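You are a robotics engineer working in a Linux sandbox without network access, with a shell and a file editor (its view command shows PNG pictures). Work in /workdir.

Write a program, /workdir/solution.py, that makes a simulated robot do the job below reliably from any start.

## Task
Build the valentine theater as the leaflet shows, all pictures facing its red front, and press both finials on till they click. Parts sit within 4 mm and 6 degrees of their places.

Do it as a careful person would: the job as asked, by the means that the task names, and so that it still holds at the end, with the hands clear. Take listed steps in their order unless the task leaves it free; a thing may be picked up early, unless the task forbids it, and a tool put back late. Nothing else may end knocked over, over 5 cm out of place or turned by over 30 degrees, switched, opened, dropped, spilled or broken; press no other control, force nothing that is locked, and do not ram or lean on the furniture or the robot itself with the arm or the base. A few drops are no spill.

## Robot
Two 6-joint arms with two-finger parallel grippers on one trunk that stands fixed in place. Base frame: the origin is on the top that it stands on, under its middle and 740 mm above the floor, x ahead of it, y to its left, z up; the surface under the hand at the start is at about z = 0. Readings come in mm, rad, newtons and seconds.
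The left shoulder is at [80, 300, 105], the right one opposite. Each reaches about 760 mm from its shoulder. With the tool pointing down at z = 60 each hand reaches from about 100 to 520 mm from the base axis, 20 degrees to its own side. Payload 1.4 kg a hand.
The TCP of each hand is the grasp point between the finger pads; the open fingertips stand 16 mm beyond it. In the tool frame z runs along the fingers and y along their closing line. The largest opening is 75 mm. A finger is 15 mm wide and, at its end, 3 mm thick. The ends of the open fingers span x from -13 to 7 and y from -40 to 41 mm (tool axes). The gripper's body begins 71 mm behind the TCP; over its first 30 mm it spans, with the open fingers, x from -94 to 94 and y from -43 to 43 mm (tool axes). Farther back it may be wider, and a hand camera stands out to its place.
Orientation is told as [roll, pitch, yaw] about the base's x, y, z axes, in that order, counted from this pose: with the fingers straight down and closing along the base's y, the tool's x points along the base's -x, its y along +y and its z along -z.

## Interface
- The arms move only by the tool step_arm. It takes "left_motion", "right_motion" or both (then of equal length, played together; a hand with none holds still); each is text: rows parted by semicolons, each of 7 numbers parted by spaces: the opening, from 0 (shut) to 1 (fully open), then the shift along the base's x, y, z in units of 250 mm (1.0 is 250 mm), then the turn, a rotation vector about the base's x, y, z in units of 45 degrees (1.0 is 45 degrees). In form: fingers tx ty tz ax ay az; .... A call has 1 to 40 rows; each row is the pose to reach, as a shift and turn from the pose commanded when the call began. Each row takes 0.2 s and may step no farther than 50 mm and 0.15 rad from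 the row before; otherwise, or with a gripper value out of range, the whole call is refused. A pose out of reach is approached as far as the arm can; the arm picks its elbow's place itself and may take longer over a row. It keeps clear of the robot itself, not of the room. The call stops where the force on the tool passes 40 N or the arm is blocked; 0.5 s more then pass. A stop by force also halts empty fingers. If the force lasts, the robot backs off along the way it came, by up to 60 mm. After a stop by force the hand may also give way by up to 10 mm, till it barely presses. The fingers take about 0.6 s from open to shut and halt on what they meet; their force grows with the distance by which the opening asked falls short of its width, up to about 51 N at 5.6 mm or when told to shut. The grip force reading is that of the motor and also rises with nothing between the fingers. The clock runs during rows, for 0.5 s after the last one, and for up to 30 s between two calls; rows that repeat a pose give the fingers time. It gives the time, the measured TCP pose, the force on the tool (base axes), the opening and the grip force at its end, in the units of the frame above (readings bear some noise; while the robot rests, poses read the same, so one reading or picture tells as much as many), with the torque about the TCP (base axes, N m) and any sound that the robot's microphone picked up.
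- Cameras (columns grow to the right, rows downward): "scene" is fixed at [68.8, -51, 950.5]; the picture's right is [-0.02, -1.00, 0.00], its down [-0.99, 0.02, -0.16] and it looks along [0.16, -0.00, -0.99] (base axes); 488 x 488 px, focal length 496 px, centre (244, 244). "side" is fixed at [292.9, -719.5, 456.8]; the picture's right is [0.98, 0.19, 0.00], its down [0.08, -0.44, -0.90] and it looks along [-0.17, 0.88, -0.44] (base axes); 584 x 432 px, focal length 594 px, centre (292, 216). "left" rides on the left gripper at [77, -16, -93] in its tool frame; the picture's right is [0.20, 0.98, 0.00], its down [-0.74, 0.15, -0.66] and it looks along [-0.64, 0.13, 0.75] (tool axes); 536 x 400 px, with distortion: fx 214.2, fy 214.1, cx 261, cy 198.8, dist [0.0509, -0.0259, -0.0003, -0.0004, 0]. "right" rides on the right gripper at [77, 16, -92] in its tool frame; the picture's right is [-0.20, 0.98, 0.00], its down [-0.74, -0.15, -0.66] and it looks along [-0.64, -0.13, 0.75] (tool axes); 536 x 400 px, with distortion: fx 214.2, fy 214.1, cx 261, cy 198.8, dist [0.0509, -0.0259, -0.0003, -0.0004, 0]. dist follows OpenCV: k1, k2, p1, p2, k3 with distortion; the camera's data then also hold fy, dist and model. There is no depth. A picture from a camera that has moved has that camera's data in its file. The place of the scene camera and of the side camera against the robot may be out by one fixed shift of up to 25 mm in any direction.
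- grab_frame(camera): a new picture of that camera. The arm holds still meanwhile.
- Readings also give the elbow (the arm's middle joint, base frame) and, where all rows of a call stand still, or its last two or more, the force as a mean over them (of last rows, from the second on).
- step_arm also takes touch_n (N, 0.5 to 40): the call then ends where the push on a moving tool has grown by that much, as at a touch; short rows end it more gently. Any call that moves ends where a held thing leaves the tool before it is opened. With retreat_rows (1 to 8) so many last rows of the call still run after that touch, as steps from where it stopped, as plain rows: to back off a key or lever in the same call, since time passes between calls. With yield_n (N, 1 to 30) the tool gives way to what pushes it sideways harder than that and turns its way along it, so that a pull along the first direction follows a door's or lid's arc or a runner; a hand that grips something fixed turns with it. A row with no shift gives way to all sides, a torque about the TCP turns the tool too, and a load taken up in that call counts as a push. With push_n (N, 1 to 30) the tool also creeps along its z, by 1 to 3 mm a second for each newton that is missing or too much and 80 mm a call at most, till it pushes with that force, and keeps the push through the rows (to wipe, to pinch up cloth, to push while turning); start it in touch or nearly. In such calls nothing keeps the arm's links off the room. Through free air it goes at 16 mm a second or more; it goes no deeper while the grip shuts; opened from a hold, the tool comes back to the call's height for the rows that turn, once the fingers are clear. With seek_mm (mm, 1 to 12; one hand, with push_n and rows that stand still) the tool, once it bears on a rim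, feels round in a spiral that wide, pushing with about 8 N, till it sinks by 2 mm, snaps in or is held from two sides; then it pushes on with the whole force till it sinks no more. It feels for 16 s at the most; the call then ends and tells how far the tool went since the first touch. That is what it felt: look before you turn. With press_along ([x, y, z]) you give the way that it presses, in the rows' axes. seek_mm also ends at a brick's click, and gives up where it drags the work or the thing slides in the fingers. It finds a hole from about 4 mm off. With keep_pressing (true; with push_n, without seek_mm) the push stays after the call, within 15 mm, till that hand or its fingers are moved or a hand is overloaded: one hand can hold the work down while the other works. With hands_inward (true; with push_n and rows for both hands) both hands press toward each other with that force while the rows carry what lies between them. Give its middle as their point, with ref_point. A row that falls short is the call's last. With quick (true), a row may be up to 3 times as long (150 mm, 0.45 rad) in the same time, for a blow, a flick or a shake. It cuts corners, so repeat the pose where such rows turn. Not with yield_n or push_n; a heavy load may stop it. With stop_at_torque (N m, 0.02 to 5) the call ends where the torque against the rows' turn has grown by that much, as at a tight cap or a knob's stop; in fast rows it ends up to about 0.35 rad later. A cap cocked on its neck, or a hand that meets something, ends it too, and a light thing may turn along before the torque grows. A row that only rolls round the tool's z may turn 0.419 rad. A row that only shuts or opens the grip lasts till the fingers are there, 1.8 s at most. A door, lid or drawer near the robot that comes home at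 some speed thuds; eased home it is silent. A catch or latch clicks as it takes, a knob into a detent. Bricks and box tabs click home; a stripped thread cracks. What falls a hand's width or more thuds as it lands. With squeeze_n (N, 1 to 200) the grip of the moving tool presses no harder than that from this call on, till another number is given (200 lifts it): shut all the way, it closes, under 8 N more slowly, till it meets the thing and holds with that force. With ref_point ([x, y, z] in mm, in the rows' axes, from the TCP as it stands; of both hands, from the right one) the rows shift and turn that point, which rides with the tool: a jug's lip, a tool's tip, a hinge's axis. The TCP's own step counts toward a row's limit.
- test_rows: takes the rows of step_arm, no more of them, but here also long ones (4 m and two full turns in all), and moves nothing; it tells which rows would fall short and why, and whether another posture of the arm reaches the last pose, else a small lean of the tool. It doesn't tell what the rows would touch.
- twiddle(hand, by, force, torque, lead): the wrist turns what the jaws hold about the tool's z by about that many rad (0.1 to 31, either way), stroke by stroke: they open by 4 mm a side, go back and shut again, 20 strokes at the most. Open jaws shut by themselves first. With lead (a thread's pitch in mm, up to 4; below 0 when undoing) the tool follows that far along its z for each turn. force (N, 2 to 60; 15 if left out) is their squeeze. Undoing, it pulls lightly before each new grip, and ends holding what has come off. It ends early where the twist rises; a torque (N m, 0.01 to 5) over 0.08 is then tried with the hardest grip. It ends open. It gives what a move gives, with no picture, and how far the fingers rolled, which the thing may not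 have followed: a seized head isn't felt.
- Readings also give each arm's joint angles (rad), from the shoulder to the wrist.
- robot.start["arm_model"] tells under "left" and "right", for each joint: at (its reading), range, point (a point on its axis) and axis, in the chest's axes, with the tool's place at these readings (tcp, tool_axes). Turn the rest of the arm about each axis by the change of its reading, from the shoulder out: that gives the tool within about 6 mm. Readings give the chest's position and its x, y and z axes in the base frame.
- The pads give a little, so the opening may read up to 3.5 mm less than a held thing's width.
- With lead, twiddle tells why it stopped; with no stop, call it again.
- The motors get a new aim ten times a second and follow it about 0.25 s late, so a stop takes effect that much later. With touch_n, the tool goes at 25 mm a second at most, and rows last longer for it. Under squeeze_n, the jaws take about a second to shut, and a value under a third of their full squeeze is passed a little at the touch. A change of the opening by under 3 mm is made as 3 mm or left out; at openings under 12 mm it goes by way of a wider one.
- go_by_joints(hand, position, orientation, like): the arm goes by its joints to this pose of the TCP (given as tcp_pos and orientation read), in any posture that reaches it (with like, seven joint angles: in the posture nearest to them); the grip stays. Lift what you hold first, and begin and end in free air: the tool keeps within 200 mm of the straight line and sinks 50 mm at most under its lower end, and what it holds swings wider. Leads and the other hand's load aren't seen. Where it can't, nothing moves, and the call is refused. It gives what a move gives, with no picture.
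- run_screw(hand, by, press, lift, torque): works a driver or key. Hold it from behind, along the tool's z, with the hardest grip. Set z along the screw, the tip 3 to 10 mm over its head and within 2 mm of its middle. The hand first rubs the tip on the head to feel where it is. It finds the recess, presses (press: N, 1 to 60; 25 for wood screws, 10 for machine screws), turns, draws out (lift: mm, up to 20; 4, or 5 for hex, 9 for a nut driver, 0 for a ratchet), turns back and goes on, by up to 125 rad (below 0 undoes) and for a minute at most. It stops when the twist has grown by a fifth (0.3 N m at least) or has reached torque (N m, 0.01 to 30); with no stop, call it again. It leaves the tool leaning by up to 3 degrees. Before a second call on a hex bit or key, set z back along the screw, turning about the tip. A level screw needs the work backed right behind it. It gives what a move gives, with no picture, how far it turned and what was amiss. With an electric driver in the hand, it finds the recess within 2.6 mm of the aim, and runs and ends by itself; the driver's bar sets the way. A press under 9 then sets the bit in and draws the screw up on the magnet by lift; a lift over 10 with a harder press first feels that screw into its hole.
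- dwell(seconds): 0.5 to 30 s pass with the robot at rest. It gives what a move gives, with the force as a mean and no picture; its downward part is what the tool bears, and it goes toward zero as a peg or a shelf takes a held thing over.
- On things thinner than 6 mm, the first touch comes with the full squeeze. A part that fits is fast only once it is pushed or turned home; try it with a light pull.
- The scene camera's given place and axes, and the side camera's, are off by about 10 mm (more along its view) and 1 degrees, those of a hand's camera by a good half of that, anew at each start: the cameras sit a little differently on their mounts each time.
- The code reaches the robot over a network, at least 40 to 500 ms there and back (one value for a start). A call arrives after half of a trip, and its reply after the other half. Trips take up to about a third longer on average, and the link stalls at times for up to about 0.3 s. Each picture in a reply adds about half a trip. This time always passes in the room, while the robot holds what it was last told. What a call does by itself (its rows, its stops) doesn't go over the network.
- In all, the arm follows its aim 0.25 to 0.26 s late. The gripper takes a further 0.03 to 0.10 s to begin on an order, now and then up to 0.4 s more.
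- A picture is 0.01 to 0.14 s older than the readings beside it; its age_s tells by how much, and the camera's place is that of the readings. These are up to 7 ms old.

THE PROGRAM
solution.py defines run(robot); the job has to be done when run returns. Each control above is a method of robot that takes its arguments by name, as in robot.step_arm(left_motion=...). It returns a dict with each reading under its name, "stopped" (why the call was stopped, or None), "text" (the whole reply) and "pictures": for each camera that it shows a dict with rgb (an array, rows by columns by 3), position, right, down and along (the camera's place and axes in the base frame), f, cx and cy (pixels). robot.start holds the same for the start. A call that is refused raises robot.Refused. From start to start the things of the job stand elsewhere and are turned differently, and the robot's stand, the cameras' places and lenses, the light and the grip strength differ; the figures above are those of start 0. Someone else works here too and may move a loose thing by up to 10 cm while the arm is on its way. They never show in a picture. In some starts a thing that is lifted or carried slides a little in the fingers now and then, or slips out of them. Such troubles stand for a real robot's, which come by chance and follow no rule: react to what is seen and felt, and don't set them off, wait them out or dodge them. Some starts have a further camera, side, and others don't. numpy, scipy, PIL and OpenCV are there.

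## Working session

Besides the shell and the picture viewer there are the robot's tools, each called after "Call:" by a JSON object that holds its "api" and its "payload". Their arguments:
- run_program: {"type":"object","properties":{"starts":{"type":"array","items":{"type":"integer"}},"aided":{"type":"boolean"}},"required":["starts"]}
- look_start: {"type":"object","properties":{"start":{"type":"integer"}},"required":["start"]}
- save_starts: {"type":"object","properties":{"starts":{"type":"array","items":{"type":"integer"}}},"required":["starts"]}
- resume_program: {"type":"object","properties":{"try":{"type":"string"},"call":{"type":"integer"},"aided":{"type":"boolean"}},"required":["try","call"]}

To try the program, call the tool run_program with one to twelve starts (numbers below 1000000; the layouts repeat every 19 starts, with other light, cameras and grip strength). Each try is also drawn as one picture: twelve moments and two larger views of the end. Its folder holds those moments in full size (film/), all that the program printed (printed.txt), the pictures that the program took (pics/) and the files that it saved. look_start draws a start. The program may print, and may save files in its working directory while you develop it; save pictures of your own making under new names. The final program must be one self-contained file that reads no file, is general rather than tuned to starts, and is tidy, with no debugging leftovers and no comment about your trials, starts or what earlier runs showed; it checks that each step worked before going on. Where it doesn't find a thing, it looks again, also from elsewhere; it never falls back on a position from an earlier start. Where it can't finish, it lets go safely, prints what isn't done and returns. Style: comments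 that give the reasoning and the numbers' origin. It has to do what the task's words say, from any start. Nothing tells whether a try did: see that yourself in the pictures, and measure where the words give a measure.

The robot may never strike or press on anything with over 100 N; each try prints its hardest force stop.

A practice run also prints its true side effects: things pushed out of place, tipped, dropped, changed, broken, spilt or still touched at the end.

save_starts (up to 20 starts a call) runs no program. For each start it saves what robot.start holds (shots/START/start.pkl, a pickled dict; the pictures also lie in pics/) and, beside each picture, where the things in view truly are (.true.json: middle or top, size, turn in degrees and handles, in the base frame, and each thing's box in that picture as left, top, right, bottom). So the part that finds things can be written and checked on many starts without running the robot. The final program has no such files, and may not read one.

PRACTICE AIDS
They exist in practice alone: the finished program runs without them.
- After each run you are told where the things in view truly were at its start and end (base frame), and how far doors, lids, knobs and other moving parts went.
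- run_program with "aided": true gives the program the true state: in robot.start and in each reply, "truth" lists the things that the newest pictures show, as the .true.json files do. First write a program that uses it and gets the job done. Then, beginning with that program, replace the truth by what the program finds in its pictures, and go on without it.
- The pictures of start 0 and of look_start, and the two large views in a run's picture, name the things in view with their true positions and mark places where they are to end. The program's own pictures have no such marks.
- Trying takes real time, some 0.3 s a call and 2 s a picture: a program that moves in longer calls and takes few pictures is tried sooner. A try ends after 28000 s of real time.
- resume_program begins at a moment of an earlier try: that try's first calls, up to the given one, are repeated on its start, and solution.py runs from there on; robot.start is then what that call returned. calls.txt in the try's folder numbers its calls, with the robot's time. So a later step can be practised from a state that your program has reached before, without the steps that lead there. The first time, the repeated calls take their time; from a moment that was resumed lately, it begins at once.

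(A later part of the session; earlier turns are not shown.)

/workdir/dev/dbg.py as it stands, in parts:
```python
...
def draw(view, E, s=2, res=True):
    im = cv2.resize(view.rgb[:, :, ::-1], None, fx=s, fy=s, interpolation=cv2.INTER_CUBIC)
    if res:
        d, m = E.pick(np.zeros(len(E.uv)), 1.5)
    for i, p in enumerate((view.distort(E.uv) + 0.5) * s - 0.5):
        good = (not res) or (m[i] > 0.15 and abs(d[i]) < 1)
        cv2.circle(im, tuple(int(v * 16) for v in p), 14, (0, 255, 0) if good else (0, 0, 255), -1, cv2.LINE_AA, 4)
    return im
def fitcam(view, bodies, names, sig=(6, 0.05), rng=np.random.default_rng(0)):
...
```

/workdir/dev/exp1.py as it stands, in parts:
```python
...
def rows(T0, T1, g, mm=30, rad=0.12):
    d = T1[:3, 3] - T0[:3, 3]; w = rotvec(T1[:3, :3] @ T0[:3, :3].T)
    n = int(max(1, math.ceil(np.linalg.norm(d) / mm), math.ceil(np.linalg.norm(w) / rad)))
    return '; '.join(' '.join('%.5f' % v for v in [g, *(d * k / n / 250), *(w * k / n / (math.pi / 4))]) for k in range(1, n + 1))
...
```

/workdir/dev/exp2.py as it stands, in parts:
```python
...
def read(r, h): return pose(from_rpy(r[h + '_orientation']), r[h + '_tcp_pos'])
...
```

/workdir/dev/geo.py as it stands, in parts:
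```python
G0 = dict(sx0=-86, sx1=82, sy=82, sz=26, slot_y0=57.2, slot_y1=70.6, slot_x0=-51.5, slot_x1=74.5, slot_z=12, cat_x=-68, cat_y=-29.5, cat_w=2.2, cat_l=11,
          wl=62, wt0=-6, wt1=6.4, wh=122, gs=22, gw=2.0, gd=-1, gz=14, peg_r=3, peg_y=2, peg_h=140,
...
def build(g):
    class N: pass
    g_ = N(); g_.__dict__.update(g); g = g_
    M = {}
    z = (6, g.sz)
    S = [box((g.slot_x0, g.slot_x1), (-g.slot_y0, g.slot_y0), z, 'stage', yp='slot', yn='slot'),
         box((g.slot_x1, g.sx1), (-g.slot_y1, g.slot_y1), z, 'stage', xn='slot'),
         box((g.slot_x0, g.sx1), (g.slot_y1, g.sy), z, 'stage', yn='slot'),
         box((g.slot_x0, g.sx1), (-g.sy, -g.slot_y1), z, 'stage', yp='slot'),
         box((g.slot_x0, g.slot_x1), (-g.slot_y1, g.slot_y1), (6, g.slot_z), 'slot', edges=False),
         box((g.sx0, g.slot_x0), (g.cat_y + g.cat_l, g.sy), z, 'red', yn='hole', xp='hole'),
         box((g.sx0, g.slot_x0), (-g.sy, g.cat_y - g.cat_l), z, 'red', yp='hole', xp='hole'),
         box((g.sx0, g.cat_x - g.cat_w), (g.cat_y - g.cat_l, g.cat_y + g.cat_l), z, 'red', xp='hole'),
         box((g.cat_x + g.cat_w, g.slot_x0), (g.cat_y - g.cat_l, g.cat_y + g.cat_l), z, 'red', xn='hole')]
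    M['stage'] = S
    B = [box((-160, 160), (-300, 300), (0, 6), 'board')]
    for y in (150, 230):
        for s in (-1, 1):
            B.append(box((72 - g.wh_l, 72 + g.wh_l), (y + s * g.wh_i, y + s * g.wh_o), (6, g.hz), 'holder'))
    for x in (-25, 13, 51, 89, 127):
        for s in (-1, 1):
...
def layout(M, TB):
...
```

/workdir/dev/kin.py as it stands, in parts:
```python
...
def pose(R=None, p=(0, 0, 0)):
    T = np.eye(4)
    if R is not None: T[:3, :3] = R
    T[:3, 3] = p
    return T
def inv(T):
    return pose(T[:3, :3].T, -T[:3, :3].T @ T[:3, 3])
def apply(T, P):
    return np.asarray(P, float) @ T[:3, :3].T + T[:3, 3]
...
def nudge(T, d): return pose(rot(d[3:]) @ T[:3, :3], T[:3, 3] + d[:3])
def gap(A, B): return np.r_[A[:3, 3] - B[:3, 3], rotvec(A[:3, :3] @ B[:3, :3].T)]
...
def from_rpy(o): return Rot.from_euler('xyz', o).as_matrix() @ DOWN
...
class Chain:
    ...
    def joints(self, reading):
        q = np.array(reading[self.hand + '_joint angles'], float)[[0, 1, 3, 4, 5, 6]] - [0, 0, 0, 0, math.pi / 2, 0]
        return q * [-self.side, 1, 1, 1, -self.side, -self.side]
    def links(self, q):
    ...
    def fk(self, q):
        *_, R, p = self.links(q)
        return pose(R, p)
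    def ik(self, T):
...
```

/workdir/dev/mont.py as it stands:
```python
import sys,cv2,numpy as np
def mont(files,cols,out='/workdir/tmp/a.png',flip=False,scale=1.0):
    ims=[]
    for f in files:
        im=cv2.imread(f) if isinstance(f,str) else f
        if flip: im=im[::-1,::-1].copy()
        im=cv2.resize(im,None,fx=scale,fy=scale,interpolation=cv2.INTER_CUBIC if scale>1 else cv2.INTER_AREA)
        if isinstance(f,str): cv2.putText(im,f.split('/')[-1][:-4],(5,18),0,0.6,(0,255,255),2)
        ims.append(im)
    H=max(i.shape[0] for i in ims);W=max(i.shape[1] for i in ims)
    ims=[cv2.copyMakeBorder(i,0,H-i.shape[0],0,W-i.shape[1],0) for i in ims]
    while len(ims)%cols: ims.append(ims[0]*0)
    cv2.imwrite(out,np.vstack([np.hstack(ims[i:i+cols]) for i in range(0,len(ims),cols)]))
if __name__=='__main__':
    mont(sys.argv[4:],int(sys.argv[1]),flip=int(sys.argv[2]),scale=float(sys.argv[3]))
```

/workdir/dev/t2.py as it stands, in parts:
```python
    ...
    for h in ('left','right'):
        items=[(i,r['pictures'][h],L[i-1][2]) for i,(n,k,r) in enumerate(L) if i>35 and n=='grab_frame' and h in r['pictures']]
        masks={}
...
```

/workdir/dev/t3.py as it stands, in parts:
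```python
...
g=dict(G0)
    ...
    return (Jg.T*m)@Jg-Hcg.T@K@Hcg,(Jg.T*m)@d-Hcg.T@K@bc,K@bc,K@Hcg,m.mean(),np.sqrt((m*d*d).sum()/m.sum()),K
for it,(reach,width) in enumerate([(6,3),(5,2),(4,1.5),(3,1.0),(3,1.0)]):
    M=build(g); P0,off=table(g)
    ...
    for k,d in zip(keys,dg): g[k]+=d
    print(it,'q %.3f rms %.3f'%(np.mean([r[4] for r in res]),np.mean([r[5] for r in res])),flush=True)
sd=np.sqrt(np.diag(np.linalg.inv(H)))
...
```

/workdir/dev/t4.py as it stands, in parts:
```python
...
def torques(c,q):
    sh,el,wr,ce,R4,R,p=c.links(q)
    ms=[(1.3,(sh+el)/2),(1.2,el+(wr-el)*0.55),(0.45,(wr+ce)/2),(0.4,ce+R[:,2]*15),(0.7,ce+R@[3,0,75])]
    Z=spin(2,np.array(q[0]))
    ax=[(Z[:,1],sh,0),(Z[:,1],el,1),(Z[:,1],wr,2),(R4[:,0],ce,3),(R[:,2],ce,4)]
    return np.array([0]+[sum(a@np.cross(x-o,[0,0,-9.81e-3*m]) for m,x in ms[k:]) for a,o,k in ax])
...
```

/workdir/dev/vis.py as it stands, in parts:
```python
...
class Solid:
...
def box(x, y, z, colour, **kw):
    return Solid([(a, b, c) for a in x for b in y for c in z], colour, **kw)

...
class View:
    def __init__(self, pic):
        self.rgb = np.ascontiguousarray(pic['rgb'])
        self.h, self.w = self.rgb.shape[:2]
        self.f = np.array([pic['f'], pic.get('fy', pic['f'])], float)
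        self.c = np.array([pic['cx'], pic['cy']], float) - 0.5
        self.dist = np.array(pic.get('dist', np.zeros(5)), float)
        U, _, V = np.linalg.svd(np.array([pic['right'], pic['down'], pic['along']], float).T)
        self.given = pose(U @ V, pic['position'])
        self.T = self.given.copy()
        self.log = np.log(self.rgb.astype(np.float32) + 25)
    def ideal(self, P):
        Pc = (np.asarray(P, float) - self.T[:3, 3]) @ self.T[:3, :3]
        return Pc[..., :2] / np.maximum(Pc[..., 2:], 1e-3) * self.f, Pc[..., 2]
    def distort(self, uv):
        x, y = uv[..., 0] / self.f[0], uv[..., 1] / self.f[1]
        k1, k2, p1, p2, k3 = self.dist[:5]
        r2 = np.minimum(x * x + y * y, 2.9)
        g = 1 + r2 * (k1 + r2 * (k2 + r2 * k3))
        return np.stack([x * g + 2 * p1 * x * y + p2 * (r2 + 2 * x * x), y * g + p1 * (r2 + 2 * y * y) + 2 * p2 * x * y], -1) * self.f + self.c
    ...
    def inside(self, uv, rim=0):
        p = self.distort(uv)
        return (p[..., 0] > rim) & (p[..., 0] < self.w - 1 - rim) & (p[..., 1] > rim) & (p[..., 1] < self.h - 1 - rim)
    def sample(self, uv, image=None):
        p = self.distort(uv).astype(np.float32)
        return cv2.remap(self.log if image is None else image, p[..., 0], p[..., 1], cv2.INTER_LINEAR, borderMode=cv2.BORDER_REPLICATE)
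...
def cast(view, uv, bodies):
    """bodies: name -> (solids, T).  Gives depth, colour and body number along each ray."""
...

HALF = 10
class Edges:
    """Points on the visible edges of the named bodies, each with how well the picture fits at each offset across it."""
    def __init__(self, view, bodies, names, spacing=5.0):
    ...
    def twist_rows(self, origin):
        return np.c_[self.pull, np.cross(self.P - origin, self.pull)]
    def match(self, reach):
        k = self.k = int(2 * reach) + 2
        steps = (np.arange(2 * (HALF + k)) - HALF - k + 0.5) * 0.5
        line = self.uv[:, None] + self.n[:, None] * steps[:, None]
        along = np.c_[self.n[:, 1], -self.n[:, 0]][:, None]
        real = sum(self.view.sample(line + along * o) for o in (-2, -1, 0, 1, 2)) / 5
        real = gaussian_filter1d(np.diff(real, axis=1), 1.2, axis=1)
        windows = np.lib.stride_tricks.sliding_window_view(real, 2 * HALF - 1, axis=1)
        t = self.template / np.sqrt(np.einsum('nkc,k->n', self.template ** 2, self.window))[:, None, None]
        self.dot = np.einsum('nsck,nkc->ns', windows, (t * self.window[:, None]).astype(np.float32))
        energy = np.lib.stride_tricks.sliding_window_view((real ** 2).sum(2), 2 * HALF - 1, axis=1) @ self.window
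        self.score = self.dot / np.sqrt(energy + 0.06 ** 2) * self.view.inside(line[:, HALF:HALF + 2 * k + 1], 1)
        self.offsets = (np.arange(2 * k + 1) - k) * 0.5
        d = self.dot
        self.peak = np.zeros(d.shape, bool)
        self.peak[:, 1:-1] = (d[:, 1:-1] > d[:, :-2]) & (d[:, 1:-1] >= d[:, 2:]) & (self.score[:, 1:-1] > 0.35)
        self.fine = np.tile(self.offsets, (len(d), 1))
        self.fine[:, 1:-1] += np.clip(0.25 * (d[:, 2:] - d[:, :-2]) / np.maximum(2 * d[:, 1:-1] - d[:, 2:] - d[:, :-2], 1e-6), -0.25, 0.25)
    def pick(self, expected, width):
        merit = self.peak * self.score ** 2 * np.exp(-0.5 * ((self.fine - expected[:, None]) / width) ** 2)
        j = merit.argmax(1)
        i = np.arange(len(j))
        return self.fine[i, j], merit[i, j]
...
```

View /workdir/tmp/a.png

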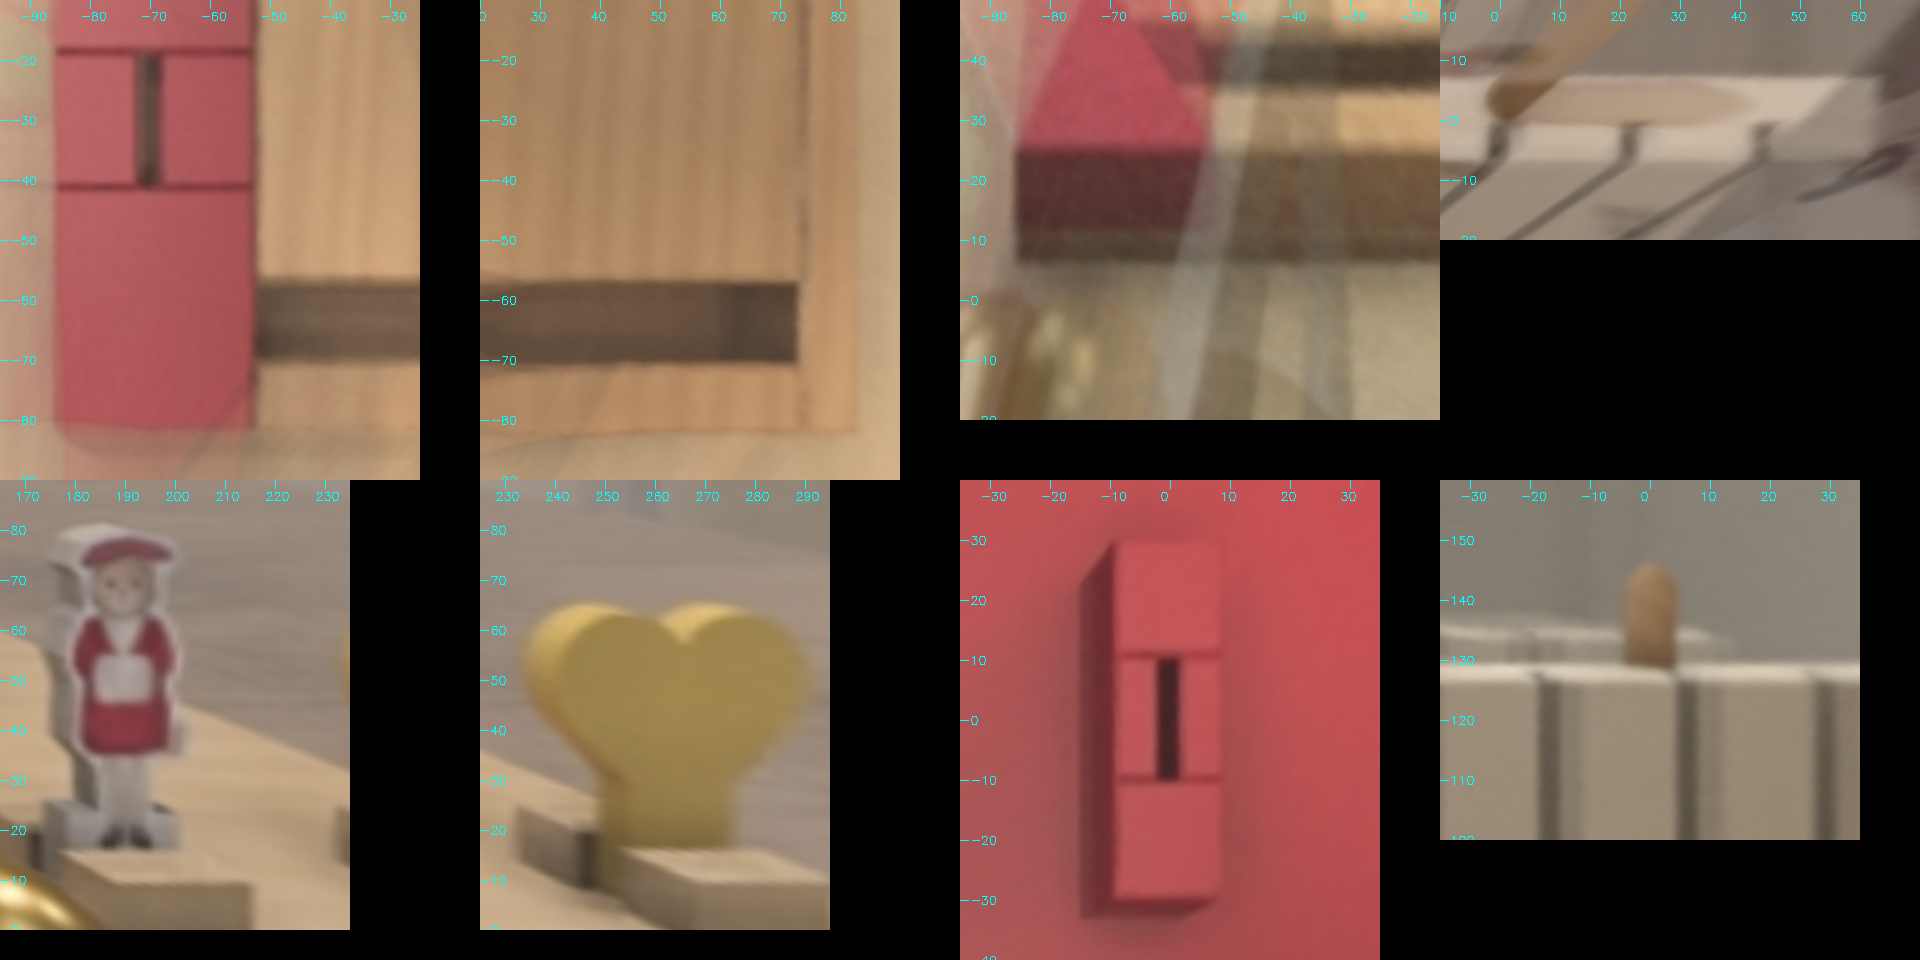

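```bash
cd /workdir/dev && cat > t5.py <<'EOF'
from dbg import *
exec(open('t4.py').read().split('for s in')[0].split('V=')[1].split('\n',1)[1])
V=pickle.load(open('views.pkl','rb'))
D={}
for s in (12,13,3):
  L=pickle.load(open(f'../runs/004_start{s}/log.pkl','rb'))
  for h in ('left','right'):
    c=Chain(None,h); O=[o for o in V if o['s']==s and o['h']==h and o['q']>0.5]
    Q=np.array([c.joints(o['r']) for o in O]); G=[View(o['pic']).given for o in O]
    m0=np.mean([inv(c.fk(q))@g for q,g in zip(Q,G)],0); U,_,W=np.linalg.svd(m0[:3,:3]); m0[:3,:3]=U@W
    Q=np.array([c.ik(g@inv(m0)) for g in G]); TQ=np.array([torques(c,q) for q in Q])
    prev=np.array([c.joints(L[o['i']-3][2]) if h+'_tcp_pos' in L[o['i']-3][2] else q for o,q in zip(O,Q)]); DIR=np.sign(Q-prev)
    S=np.array([1,1,1,200,200,200]); y=np.array([gap(o['T'],g)*S for o,g in zip(O,G)])
    Jq=np.array([[gap(c.fk(q+1e-4*e)@m0,c.fk(q)@m0)*S/1e-4 for e in np.eye(6)] for q in Q])
    F={}
    for k,e in enumerate(np.eye(6)):
        u=e*[1,1,1,.01,.01,.01]
        F['m%d'%k]=np.array([gap(c.fk(q)@nudge(m0,u*.01),c.fk(q)@m0)*S*100 for q in Q])
        b=pose(None,c.base); F['base%d'%k]=np.array([gap(nudge(b,u*.01)@inv(b)@g,g)*S*100 for g in G])
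        a=Jq[:,k]*.01
        F['off%d'%k]=a; F['gain%d'%k]=a*(Q[:,k:k+1]-Q[:,k].mean()); F['dir%d'%k]=a*DIR[:,k:k+1]
        for n in (1,2,3): F['sin%d_%d'%(k,n)]=a*np.sin(n*Q[:,k:k+1]); F['cos%d_%d'%(k,n)]=a*np.cos(n*Q[:,k:k+1])
        if 0<k<5: F['tq%d'%k]=a*TQ[:,k:k+1]; F['sg%d'%k]=a*np.tanh(TQ[:,k:k+1]/0.05)
    sh,el,wr,ce,R4,R,p=c.links(Q)
    for n,v in (('L1',el-sh),('L2',wr-el),('L3',ce-wr),('L0',sh-c.base),('side',R4[:,:,1])): F[n]=np.c_[v/np.linalg.norm(v,axis=1)[:,None],0*v]
    D[s,h]=(y,F)
def fit(y,F,use):
    A=np.array([F[k].ravel() for k in use]).T; x=np.linalg.solve(A.T@A+1e-3*np.eye(len(use)),A.T@y.ravel()); return x,(y.ravel()-A@x).reshape(-1,6)
if __name__=='__main__':
  use=['m%d'%k for k in range(6)]+['off%d'%k for k in range(6)]
  for it in range(14):
    sc={k:np.mean([np.log(fit(y,F,use+[k])[1].std()) for y,F in D.values()]) for k in D[12,'left'][1] if k not in use}
    o=sorted(sc,key=sc.get); use.append(o[0])
    print(o[0],np.array([fit(y,F,use)[1].std() for y,F in D.values()]),[(k,round(float(np.exp(sc[k])),3)) for k in o[:4]])
  print(use)
  for y,F in D.values(): print(fit(y,F,use)[0])
EOF
python3 t5.py
```

```text
base4 [0.59 1.   0.68 2.03 0.49 0.45] [('base4', 0.753), ('base0', 0.761), ('base3', 0.862), ('L0', 0.934)]
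base0 [0.5  0.47 0.51 0.72 0.49 0.45] [('base0', 0.516), ('L0', 0.626), ('L2', 0.642), ('tq1', 0.665)]
tq1 [0.44 0.45 0.46 0.64 0.46 0.42] [('tq1', 0.471), ('sin1_2', 0.473), ('sin1_1', 0.474), ('gain1', 0.474)]
tq3 [0.42 0.44 0.43 0.61 0.4  0.4 ] [('tq3', 0.443), ('base1', 0.447), ('sg3', 0.452), ('dir0', 0.452)]
sin4_2 [0.41 0.4  0.4  0.58 0.37 0.37] [('sin4_2', 0.418), ('tq4', 0.419), ('sin4_1', 0.419), ('sg4', 0.419)]
dir0 [0.38 0.38 0.37 0.57 0.34 0.34] [('dir0', 0.388), ('base1', 0.396), ('base2', 0.41), ('L0', 0.412)]
base1 [0.38 0.38 0.34 0.42 0.33 0.34] [('base1', 0.364), ('base2', 0.374), ('cos0_1', 0.379), ('gain0', 0.379)]
base2 [0.38 0.38 0.32 0.42 0.31 0.33] [('base2', 0.352), ('L3', 0.356), ('L0', 0.357), ('dir4', 0.357)]
dir4 [0.37 0.37 0.32 0.4  0.31 0.32] [('dir4', 0.345), ('L0', 0.347), ('cos0_1', 0.347), ('gain0', 0.348)]
cos0_1 [0.37 0.36 0.31 0.4  0.3  0.32] [('cos0_1', 0.34), ('gain0', 0.34), ('cos0_2', 0.34), ('L0', 0.34)]
sg3 [0.37 0.36 0.31 0.39 0.29 0.31] [('sg3', 0.336), ('sin0_3', 0.337), ('L3', 0.337), ('L0', 0.338)]
sin0_3 [0.37 0.36 0.31 0.39 0.29 0.3 ] [('sin0_3', 0.333), ('L3', 0.334), ('gain2', 0.334), ('cos3_1', 0.334)]
cos3_1 [0.37 0.36 0.31 0.38 0.29 0.3 ] [('cos3_1', 0.33), ('gain2', 0.33), ('cos2_1', 0.33), ('gain3', 0.33)]
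L3 [0.37 0.35 0.31 0.37 0.29 0.3 ] [('L3', 0.327), ('L1', 0.327), ('L0', 0.328), ('gain2', 0.329)]
['m0', 'm1', 'm2', 'm3', 'm4', 'm5', 'off0', 'off1', 'off2', 'off3', 'off4', 'off5', 'base4', 'base0', 'tq1', 'tq3', 'sin4_2', 'dir0', 'base1', 'base2', 'dir4', 'cos0_1', 'sg3', 'sin0_3', 'cos3_1', 'L3']
[-4.66  2.03  6.26 -0.09 -0.48 -0.23 -0.88  0.19  0.88 -0.66  0.69  1.49 -1.87 -1.51  0.09  0.34 -0.29 -0.15 -0.15 -0.75 -0.06  2.1  -0.67  0.58  0.34  0.62]
[10.7   3.88  1.35  0.17 -0.06 -1.88  0.76  0.8   0.01  1.75  1.23  1.08 -1.85  9.36  0.06 -0.04 -0.28 -0.13  1.   -3.49 -0.15 -0.59  2.08  0.02  0.58 -1.27]
[-9.12  3.66  3.7  -0.01 -0.79 -0.06  0.61  0.85 -0.28 -0.75  2.05  2.85 -1.9  -2.43  0.06  0.   -0.44 -0.19  0.88 -3.27 -0.01  0.07  0.18 -0.06  0.47  0.02]
[ -4.73  -0.23   7.02   0.33   0.03   1.93  -1.78   1.91  -0.72  -5.74  -2.99   2.41  -2.65 -14.15   0.05  -0.64  -0.29  -0.14  -3.7   -2.19  -0.16   2.42   0.23  -0.93
   1.12  -1.98]
[-8.89  2.77  9.4   0.17 -0.38 -1.17 -0.3   0.33  0.38 -0.15  0.19  0.8  -1.71  1.08  0.07  0.59 -0.35 -0.2  -0.3  -1.93 -0.08  0.63  0.22  0.08  0.07  0.64]
[-7.55 -2.    9.38  0.87  0.12  0.93 -0.98  0.69 -0.03 -0.01  0.02 -0.31 -1.79  0.68  0.06 -0.01 -0.39 -0.13  0.45 -2.81 -0.1   2.08  0.21 -0.76  0.48 -0.35]
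```

```bash
cd /workdir/dev && cat > t6.py <<'EOF'
from t5 import *
use=['m%d'%k for k in range(6)]+['base%d'%k for k in range(6)]+['off%d'%k for k in range(1,6)]
for extra in (['tq1','tq2','tq3','tq4'],['tq1','tq2','tq3','tq4','dir0'],['tq1','tq2','tq3','tq4','dir0','sg4'],['tq1','tq2','tq3','tq4','dir0','sg4','dir4','dir5','dir3','sg3','dir1','dir2']):
    # shared coefficients for the extra terms
    As=[];ys=[];n=len(use)
    for i,(y,F) in enumerate(D.values()):
        A=np.zeros((y.size,6*n+len(extra))); A[:,i*n:(i+1)*n]=np.array([F[k].ravel() for k in use]).T; A[:,6*n:]=np.array([F[k].ravel() for k in extra]).T
        As.append(A); ys.append(y.ravel())
    A=np.vstack(As); y=np.concatenate(ys); x=np.linalg.solve(A.T@A+1e-3*np.eye(A.shape[1]),A.T@y); r=(y-A@x).reshape(-1,6)
    print(dict(zip(extra,np.round(x[6*n:],3).tolist())),r.std(0)*[1,1,1,.286,.286,.286])
X=x[:6*n].reshape(6,n); print(use); print(X); print(X.mean(0),X.std(0))
pickle.dump({k:v for k,v in zip(D,X)},open('cal.pkl','wb'))
# triangulate finger points, left camera start 12
L=pickle.load(open('../runs/004_start12/log.pkl','rb')); c=Chain(None,'left')
def ray(i,px,py,x0):
    r=L[i-1][2]; v=View(L[i][2]['pictures']['left']); m=nudge(inv(c.fk(c.joints(r)))@v.given,X[0,:6]*[1,1,1,.01,.01,.01])
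    p=np.array([535-((px-x0+.5)/1.7-.5),399-((py-476+.5)/1.7-.5)]); uv=p-v.c
    for _ in range(8): uv=uv+p-v.distort(uv)
    d=m[:3,:3]@np.r_[uv/v.f,1]; return m[:3,3],d/np.linalg.norm(d),r['left_gripper_width']
for name,side,a,b in [('B tip',-1,(591,886),(1384,866)),('B outer corner',-1,(881,647),(1524,623)),('B outer2',-1,(846,690),(1516,670)),('B knee',-1,(640,832),(1405,808)),('B inner corner',-1,(738,633),(1405,620)),
   ('A tip',1,(361,847),(1380,866)),('A knee',1,(320,790),(1357,803)),('A outer2',1,(197,655),(1272,660)),('A slider',1,(138,545),(1247,553)),('A plate',1,(455,599),(1611,613))]:
    M_=np.zeros((3,3));b_=np.zeros(3);rs=[]
    for i,(px,py),x0 in ((19,a,0),(25,b,911)):
        o,d,w=ray(i,px,py,x0); o=o-[0,side*w/2,0]; Pm=np.eye(3)-np.outer(d,d); M_+=Pm; b_+=Pm@o; rs.append((Pm,o))
    P=np.linalg.solve(M_,b_); print(name,P,[round(float(np.linalg.norm(Pm@(P-o))),2) for Pm,o in rs])
print([L[i][2]['left_gripper_width'] for i in (18,20,22,24,26)],[L[i][2]['left_grasp_force'] for i in (18,20,22,24,26)])
# scene views of the right hand
M=build(pickle.load(open('g.pkl','rb'))); B=layout(M,pose(None,(345,40,0))); c=Chain(None,'right'); ims=[]
for i in (30,32,34):
    v=View(L[i][2]['pictures']['scene']); fitcam(v,B,[n for n in B if n!='room'],(12,0.02))
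    x=X[1]; q=c.joints(L[i-1][2])+np.r_[0,x[12:17]]*.01; b=pose(None,c.base); T=nudge(b,x[6:12]*[1,1,1,.01,.01,.01])@inv(b)@c.fk(q)
    u=np.arange(-130,110,1/3); w=np.arange(30,-200,-1/3)
    P=np.stack(np.broadcast_arrays(u[None,:],0*u[None,:]+(0 if i==30 else 45*np.sign(T[2,1])),w[:,None]),-1) if i>30 else np.stack(np.broadcast_arrays(0*u[None,:]-60,u[None,:],w[:,None]),-1)
    im=v.sample(v.ideal(apply(T,P))[0],v.rgb)[:,:,::-1].copy()
    for k in range(-120,110,20): cv2.line(im,((k+130)*3,0),((k+130)*3,700),(255,255,0) if k==0 else (120,120,0)); cv2.putText(im,str(k),((k+130)*3,12),0,0.4,(0,255,255))
    for k in range(20,-200,-20): cv2.line(im,(0,(30-k)*3),(720,(30-k)*3),(255,255,0) if k==0 else (120,120,0)); cv2.putText(im,str(k),(0,(30-k)*3),0,0.4,(0,255,255))
    ims.append(im)
mont(ims,3,scale=0.85)
EOF
python3 t6.py
```

```text
{'tq1': 0.075, 'tq2': 0.058, 'tq3': 0.51, 'tq4': 1.25} [0.53 0.37 0.35 0.09 0.09 0.12]
{'tq1': 0.071, 'tq2': 0.088, 'tq3': 0.46, 'tq4': 1.664, 'dir0': -0.123} [0.47 0.35 0.35 0.09 0.09 0.1 ]
{'tq1': 0.07, 'tq2': 0.096, 'tq3': 0.444, 'tq4': 0.847, 'dir0': -0.126, 'sg4': 0.173} [0.47 0.34 0.34 0.09 0.09 0.1 ]
{'tq1': 0.075, 'tq2': 0.1, 'tq3': 0.328, 'tq4': 0.783, 'dir0': -0.134, 'sg4': 0.121, 'dir4': -0.078, 'dir5': -0.019, 'dir3': -0.009, 'sg3': 0.153, 'dir1': -0.022, 'dir2': 0.011} [0.46 0.34 0.34 0.08 0.08 0.1 ]
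['m0', 'm1', 'm2', 'm3', 'm4', 'm5', 'base0', 'base1', 'base2', 'base3', 'base4', 'base5', 'off1', 'off2', 'off3', 'off4', 'off5']
[[ -4.68   2.03   6.37  -0.11  -0.52  -0.22  -1.83   0.06  -1.07  -0.03  -1.87   0.24   0.57   0.09  -1.33   0.7    1.51]
 [ 10.53   3.9    0.83   0.2   -0.12  -1.89   9.15   0.36  -1.72  -0.18  -1.81   0.41   0.58  -0.18   3.34   1.15   1.12]
 [ -9.03   3.71   3.93  -0.03  -0.8   -0.1   -2.5    0.87  -2.65  -0.02  -1.93   0.67   0.78  -0.73  -0.84   2.08   2.89]
 [ -4.88  -0.33   6.32   0.32   0.03   1.95 -14.44  -3.77   0.25   0.    -2.71  -0.7    1.66  -0.65  -6.13  -3.02   2.34]
 [ -8.9    2.78   9.5    0.13  -0.34  -1.19   0.98  -0.1   -2.51  -0.05  -1.77   0.05   0.54  -0.37   0.08   0.23   0.8 ]
 [ -7.57  -2.01   9.38   0.88   0.14   0.93   0.55   0.17  -2.01   0.04  -1.86   0.03   0.69  -0.45  -0.13  -0.01  -0.31]]
[-4.09  1.68  6.06  0.23 -0.27 -0.08 -1.35 -0.4  -1.62 -0.04 -1.99  0.12  0.8  -0.38 -0.83  0.19  1.39] [6.76 2.16 3.03 0.32 0.32 1.27 6.98 1.54 0.99 0.07 0.33 0.43 0.39 0.28 2.8  1.59 1.04]
B tip [ 6.42 -1.87 12.22] [0.16, 0.16]
B outer corner [  7.29 -23.56 -63.66] [0.31, 0.31]
B outer2 [  5.71 -24.72 -55.72] [0.0, 0.0]
B knee [  5.65  -7.08 -15.38] [0.26, 0.26]
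B inner corner [  6.76  -4.57 -63.14] [0.2, 0.2]
A tip [ 5.92 -0.42 13.58] [0.06, 0.06]
A knee [  4.65   6.69 -12.37] [0.92, 0.92]
A outer2 [  5.08  22.61 -51.07] [1.41, 1.41]
A slider [  5.45  22.38 -70.03] [0.42, 0.42]
A plate [  6.27 -35.65 -65.52] [0.3, 0.3]
[75.0, 49.9, 25.1, 0.0, 74.5] [0.1, 0.0, 0.1, 40.9, 0.1]
```

View /workdir/tmp/a.png

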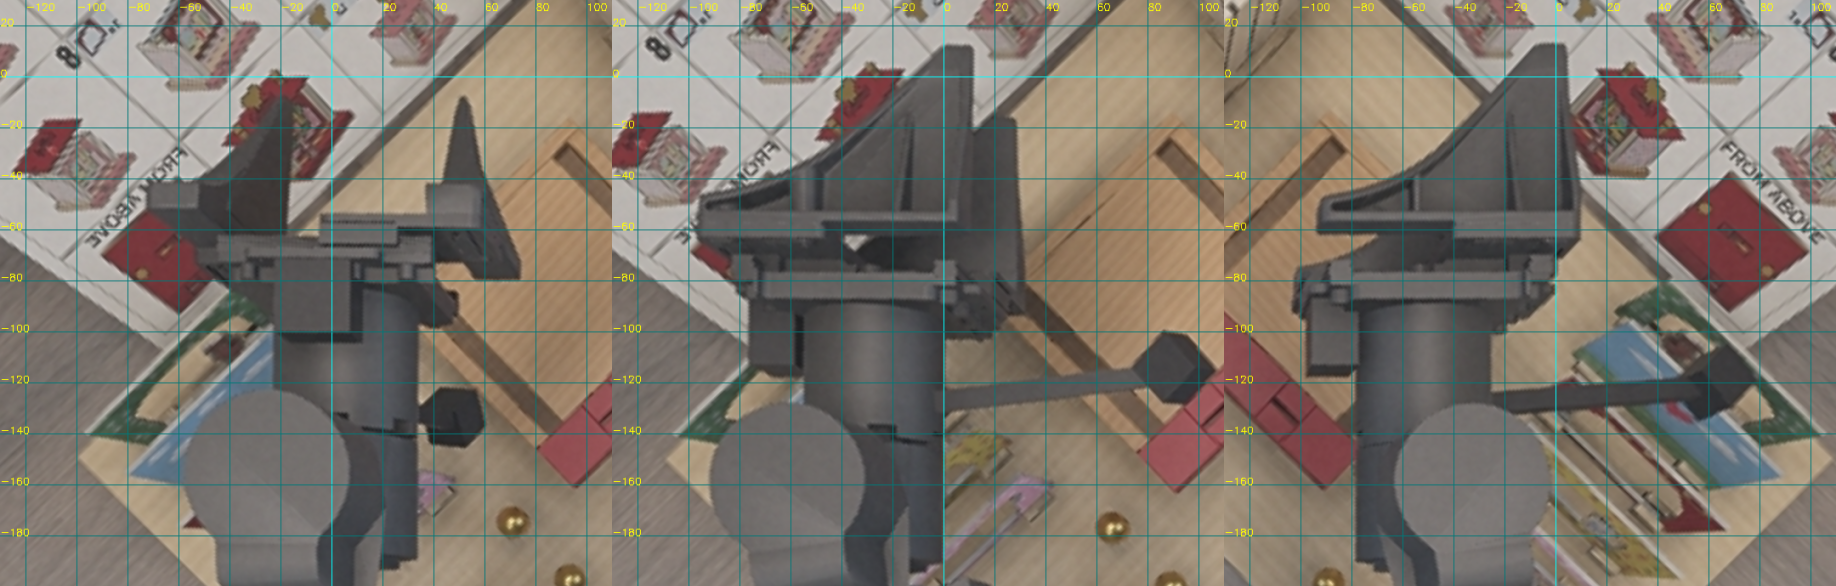

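```bash
cd /workdir
cd dev && python3 - <<'EOF'
s=open('vis.py').read()
s=s.replace("self.log = np.log(self.rgb.astype(np.float32) + 25)","self.log = (self.rgb.astype(np.float32) / 128) ** POWER")
s=s.replace("HALF = 10","HALF = 10\nimport os\nPOWER = float(os.environ.get('POWER', 1))")
s=s.replace("""        real = gaussian_filter1d(np.diff(real, axis=1), 1.2, axis=1)
        windows = np.lib.stride_tricks.sliding_window_view(real, 2 * HALF - 1, axis=1)
        t = self.template / np.sqrt(np.einsum('nkc,k->n', self.template ** 2, self.window))[:, None, None]
        self.dot = np.einsum('nsck,nkc->ns', windows, (t * self.window[:, None]).astype(np.float32))
        energy = np.lib.stride_tricks.sliding_window_view((real ** 2).sum(2), 2 * HALF - 1, axis=1) @ self.window
        self.score = self.dot / np.sqrt(energy + 0.06 ** 2) * self.view.inside(line[:, HALF:HALF + 2 * k + 1], 1)
""","""        slide = lambda a: np.lib.stride_tricks.sliding_window_view(a, 2 * HALF - 1, axis=1)
        level = gaussian_filter1d(real ** (1 / POWER), 4.0, axis=1)[:, HALF:HALF + 2 * k + 1] + 0.2
        level = level * POWER * (level - 0.19) ** (POWER - 1)
        real = gaussian_filter1d(np.diff(real, axis=1), 1.2, axis=1)
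        t = self.template / np.sqrt(np.einsum('nkc,k->n', self.template ** 2, self.window))[:, None, None]
        dot = np.einsum('nsck,nkc->nsc', slide(real), (t * self.window[:, None]).astype(np.float32))
        energy = (slide(real ** 2) @ self.window.astype(np.float32) / level ** 2).sum(2)
        self.dot = dot.sum(2)
        self.score = (dot / level).sum(2) / np.sqrt(energy + 0.06 ** 2) * self.view.inside(line[:, HALF:HALF + 2 * k + 1], 1)
""")
open('vis.py','w').write(s)
s=open('geo.py').read()
s=s.replace("G0 = dict(","G0 = dict(red_z=26, red_x1=-52.5, cat_z=12, ")
s=s.replace("""box((g.sx0, g.slot_x0), (g.cat_y + g.cat_l, g.sy), z,""","""box((g.sx0, g.slot_x0), (g.cat_y + g.cat_l, g.sy), zr,""").replace("(-g.sy, g.cat_y - g.cat_l), z,","(-g.sy, g.cat_y - g.cat_l), zr,").replace("g.cat_y + g.cat_l), z,","g.cat_y + g.cat_l), zr,")
s=s.replace("    z = (6, g.sz)\n","    z = (12, g.sz); zr = (12, g.red_z)\n").replace("(6, g.slot_z), 'slot', edges=False),","(6, 12.05), 'slot', edges=False), box((g.sx0, g.sx1), (-g.sy, g.sy), (6, 12), 'stage'),")
open('geo.py','w').write(s)
s=open('t3.py').read()
s=s.replace("[(6,3),(5,2),(4,1.5),(3,1.0),(3,1.0)]","[(4,1.5),(3,1.0),(3,1.0),(3,1.0)]").replace("    print(it,","    if it==3: print(it,").replace("'w_y0')","'w_y0','red_x1','cat_z','slot_z')")
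open('t3.py','w').write(s)
EOF
for p in 2.2 1.5 1; do echo POWER $p; POWER=$p python3 t3.py; done
```

```text
POWER 2.2
3 q 0.650 rms 0.312
red_z=25.52, sx0=-86.17, sx1=82.09(?), sy=81.81, sz=25.57, slot_y0=56.42, slot_y1=70.46, slot_x0=-51.83, slot_x1=72.02, cat_x=-70.27, cat_y=-29.95, cat_w=2.00, cat_l=11.73, wl=61.84, wt0=-6.47, wt1=6.67, wh=122.59, gs=22.00, gw=1.78, gd=-0.71, gz=15.28(?), peg_r=3.56, peg_y=2.54, peg_h=140.30(?), rx=66.01, ry=80.37, rt=4.67, bx=8.95, by=30.26, bz=20.32, rsx=2.10, rsy=10.50(?), hole_y=66.30(?), hole_r=4.44(?), hole_x=-0.15(?), b_x=-0.03, cw=62.09, ct=1.45, ch=108.39, hz=16.88, wh_l=35.17, wh_i=7.91, wh_o=15.58, ch_y0=33.93, ch_y1=55.87, ch_i=2.31, ch_o=8.13, ch_z=18.34, c0=-24.93, c1=13.06, c2=51.00, c3=89.14, c4=128.38(?), t0=-3.00, t1=-2.90, t2=-2.80, t3=-0.18, t4=-3.43, cy=-195.04, w_x=71.84, w_y1=230.02, r_x=-88.06, r_y=200.51
POWER 1.5
3 q 0.663 rms 0.302
red_z=25.32, sx0=-86.10, sx1=82.04(?), sy=81.86, sz=25.34, slot_y0=56.54, slot_y1=70.40, slot_x0=-51.86, slot_x1=72.05, cat_x=-70.15, cat_y=-29.97, cat_w=1.85, cat_l=11.62, wl=61.85, wt0=-6.45, wt1=6.70, wh=122.48, gs=22.00, gw=1.73, gd=-0.74, gz=15.23(?), peg_r=3.53, peg_y=2.55, peg_h=140.20(?), rx=65.94, ry=80.30, rt=4.56, bx=8.93, by=30.17, bz=20.12, rsx=1.99, rsy=10.30(?), hole_y=66.30(?), hole_r=4.38(?), hole_x=-0.13(?), b_x=-0.00, cw=62.02, ct=1.47, ch=108.23, hz=16.75, wh_l=35.16, wh_i=7.85, wh_o=15.58, ch_y0=33.89, ch_y1=55.90, ch_i=2.20, ch_o=8.10, ch_z=18.21, c0=-24.90, c1=13.09, c2=51.02, c3=89.27, c4=128.21(?), t0=-2.97, t1=-2.86, t2=-2.77, t3=-0.18, t4=-3.34, cy=-195.04, w_x=71.91, w_y1=230.03, r_x=-88.04, r_y=200.50
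POWER 1
3 q 0.669 rms 0.298
red_z=25.18, sx0=-86.05, sx1=82.00(?), sy=81.89, sz=25.18, slot_y0=56.64, slot_y1=70.36, slot_x0=-51.88, slot_x1=72.06, cat_x=-70.09, cat_y=-29.96, cat_w=1.76, cat_l=11.54, wl=61.86, wt0=-6.44, wt1=6.72, wh=122.40, gs=22.00, gw=1.68, gd=-0.80, gz=15.18(?), peg_r=3.49, peg_y=2.57, peg_h=140.14(?), rx=65.90, ry=80.26, rt=4.45, bx=8.91, by=30.09, bz=19.95, rsx=1.90, rsy=10.18(?), hole_y=66.29(?), hole_r=4.36(?), hole_x=-0.12(?), b_x=0.01, cw=61.96, ct=1.49, ch=108.12, hz=16.65, wh_l=35.15, wh_i=7.79, wh_o=15.59, ch_y0=33.86, ch_y1=55.93, ch_i=2.11, ch_o=8.08, ch_z=18.11, c0=-24.88, c1=13.12, c2=51.04, c3=89.38, c4=128.05(?), t0=-2.94, t1=-2.84, t2=-2.75, t3=-0.18, t4=-3.25, cy=-195.04, w_x=71.97, w_y1=230.04, r_x=-88.02, r_y=200.50
```

```bash
cd /workdir/dev && cat > t7.py <<'EOF'
from dbg import *
cal=pickle.load(open('cal.pkl','rb'))
F0=dict(z0=14,xb0=-5,xf0=6.3,o0=2.2,i0=0, z1=-14,xb1=-23,xf1=6.3,o1=7,i1=0.3, xb2=-43,i2=1.5, z3=-53,xb3=-90,xf3=6.3,o3=24,i3=3, ob=1.0)
def finger(f,s):
    z2=-32; t=(z2-f['z1'])/(f['z3']-f['z1']); lerp=lambda k:f[k+'1']+t*(f[k+'3']-f[k+'1'])
    S=[(f['z0'],f['xb0'],f['xf0'],f['i0'],f['o0']),(f['z1'],f['xb1'],f['xf1'],f['i1'],f['o1']),(z2,f['xb2'],lerp('xf'),f['i2'],lerp('o')),(f['z3'],f['xb3'],f['xf3'],f['i3'],f['o3'])]
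    return [Solid([(x,s*y,z) for z,xb,xf,i,o in S[k:k+2] for x in (xb,xf) for y in (i,o)],'black') for k in range(3)]
def bodies(f,w):
    return dict(a=(finger(f,1),pose(None,(0,w/2,0))),b=(finger(f,-1),pose(None,(0,-w/2,0))),
        rail=([box((-94,9),(-w/2-28,w/2+28),(-90,-52),None,edges=False),box((-94,9),(-46,46),(-90,-58),None,edges=False)],np.eye(4)))
cams=[]
for s in (12,13,3):
    L=pickle.load(open(f'../runs/004_start{s}/log.pkl','rb'))
    for h,ids in (('right',(5,7,9,11)),('left',(19,21,23,25))):
        c=Chain(None,h); r=L[ids[0]-1][2]; v=View(L[ids[0]][2]['pictures'][h])
        m0=inv(pose(from_rpy(r[h+'_orientation']),r[h+'_tcp_pos']))@v.given
        m=nudge(m0,cal[s,h][:6]*[1,1,1,.01,.01,.01])
        cams.append(dict(m=m,m1=m.copy(),pics=[(L[i][2]['pictures'][h],L[i-1][2][h+'_gripper_width']) for i in ids]))
f=dict(F0); keys=[k for k in f if k!='ob']
def table(f): return np.array([[s.pts for s in finger(f,sg)] for sg in (1,-1)])
for it,(reach,width) in enumerate([(10,5),(8,4),(6,3),(5,2),(4,1.5),(3,1),(3,1),(3,1)]):
    P0=table(f); dP=np.array([(table({**f,k:f[k]+.01})-P0)/.01 for k in keys]); n=len(keys); N=n+6*len(cams)
    H=np.diag([0.3]*n+[0]*(N-n)); b=np.zeros(N); b[:n]=-0.3*np.array([f[k]-F0[k] for k in keys]); qs=[]; ims=[]
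    for ci,cm in enumerate(cams):
        sl=slice(n+6*ci,n+6*ci+6); Pi=np.diag([20.]*3+[20/0.003**2]*3); H[sl,sl]+=Pi; b[sl]-=Pi@gap(cm['m'],cm['m1'])
        for k,(p,w) in enumerate(cm['pics']):
            v=View(p); v.T=cm['m']; B=bodies(f,w); E=Edges(v,B,['a','b'],3)
            dep=cast(v,np.r_[E.uv+E.n*1.5,E.uv-E.n*1.5],B)[2].reshape(2,-1); sil=(dep==-1).any(0)
            E.match(reach); d,m=E.pick(np.zeros(len(E.uv)),width); m=m*sil
            bi,j,ia,ib=E.rows[:,6:].astype(int).T; lam=np.linalg.norm(E.P-E.rows[:,:3],axis=1)/np.linalg.norm(E.rows[:,3:6]-E.rows[:,:3],axis=1)
            J=np.zeros((len(d),N)); J[:,:n]=np.einsum('knc,nc->nk',dP[:,bi,j,ia]*(1-lam)[:,None]+dP[:,bi,j,ib]*lam[:,None],E.pull); J[:,sl]=-E.twist_rows(v.T[:3,3])
            H+=(J.T*m)@J; b+=(J.T*m)@d; qs.append((m.sum()/sil.sum(),np.sqrt((m*d*d).sum()/m.sum())))
            if it==7 and ci in (0,3) and k in (0,2): ims.append(draw(v,E,2)[::-1,::-1][:480,150:950])
    x=np.linalg.solve(H,b)
    for k,d in zip(keys,x): f[k]+=d
    for ci,cm in enumerate(cams): cm['m']=nudge(cm['m'],x[n+6*ci:n+6*ci+6])
    print(it,np.mean(qs,0))
print(', '.join('%s=%.1f'%(k,f[k]) for k in keys))
for cm in cams: print(gap(cm['m'],cm['m1'])*[1,1,1,57,57,57],cm['m'][:3,3])
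mont(ims,2)
EOF
python3 t7.py
```

```text
0 [0.9  1.51]
1 [0.94 0.59]
2 [0.93 0.58]
3 [0.9  0.57]
4 [0.87 0.56]
5 [0.8  0.52]
6 [0.79 0.52]
7 [0.79 0.51]
z0=13.6, xb0=-6.0, xf0=6.5, o0=2.3, i0=-0.2, z1=-13.7, xb1=-29.1, xf1=7.1, o1=6.8, i1=0.5, xb2=-43.7, i2=1.4, z3=-53.4, xb3=-90.0, xf3=7.3, o3=23.2, i3=2.3
[-0.59  0.3  -0.23 -0.1  -0.03  0.07] [ 87.77  20.1  -92.47]
[ 0.47  0.32  0.12 -0.03  0.01  0.03] [ 72.5  -13.46 -87.22]
[ 0.01 -0.57  0.08  0.05  0.01 -0.06] [ 72.7   15.42 -86.66]
[-0.13  1.21  0.13 -0.01 -0.   -0.06] [ 68.82 -12.1  -89.65]
[-0.03  0.06 -0.14  0.02 -0.   -0.09] [ 69.91  13.49 -83.63]
[ 0.35 -0.09  0.04 -0.04  0.    0.11] [ 68.44 -12.78 -84.37]
```

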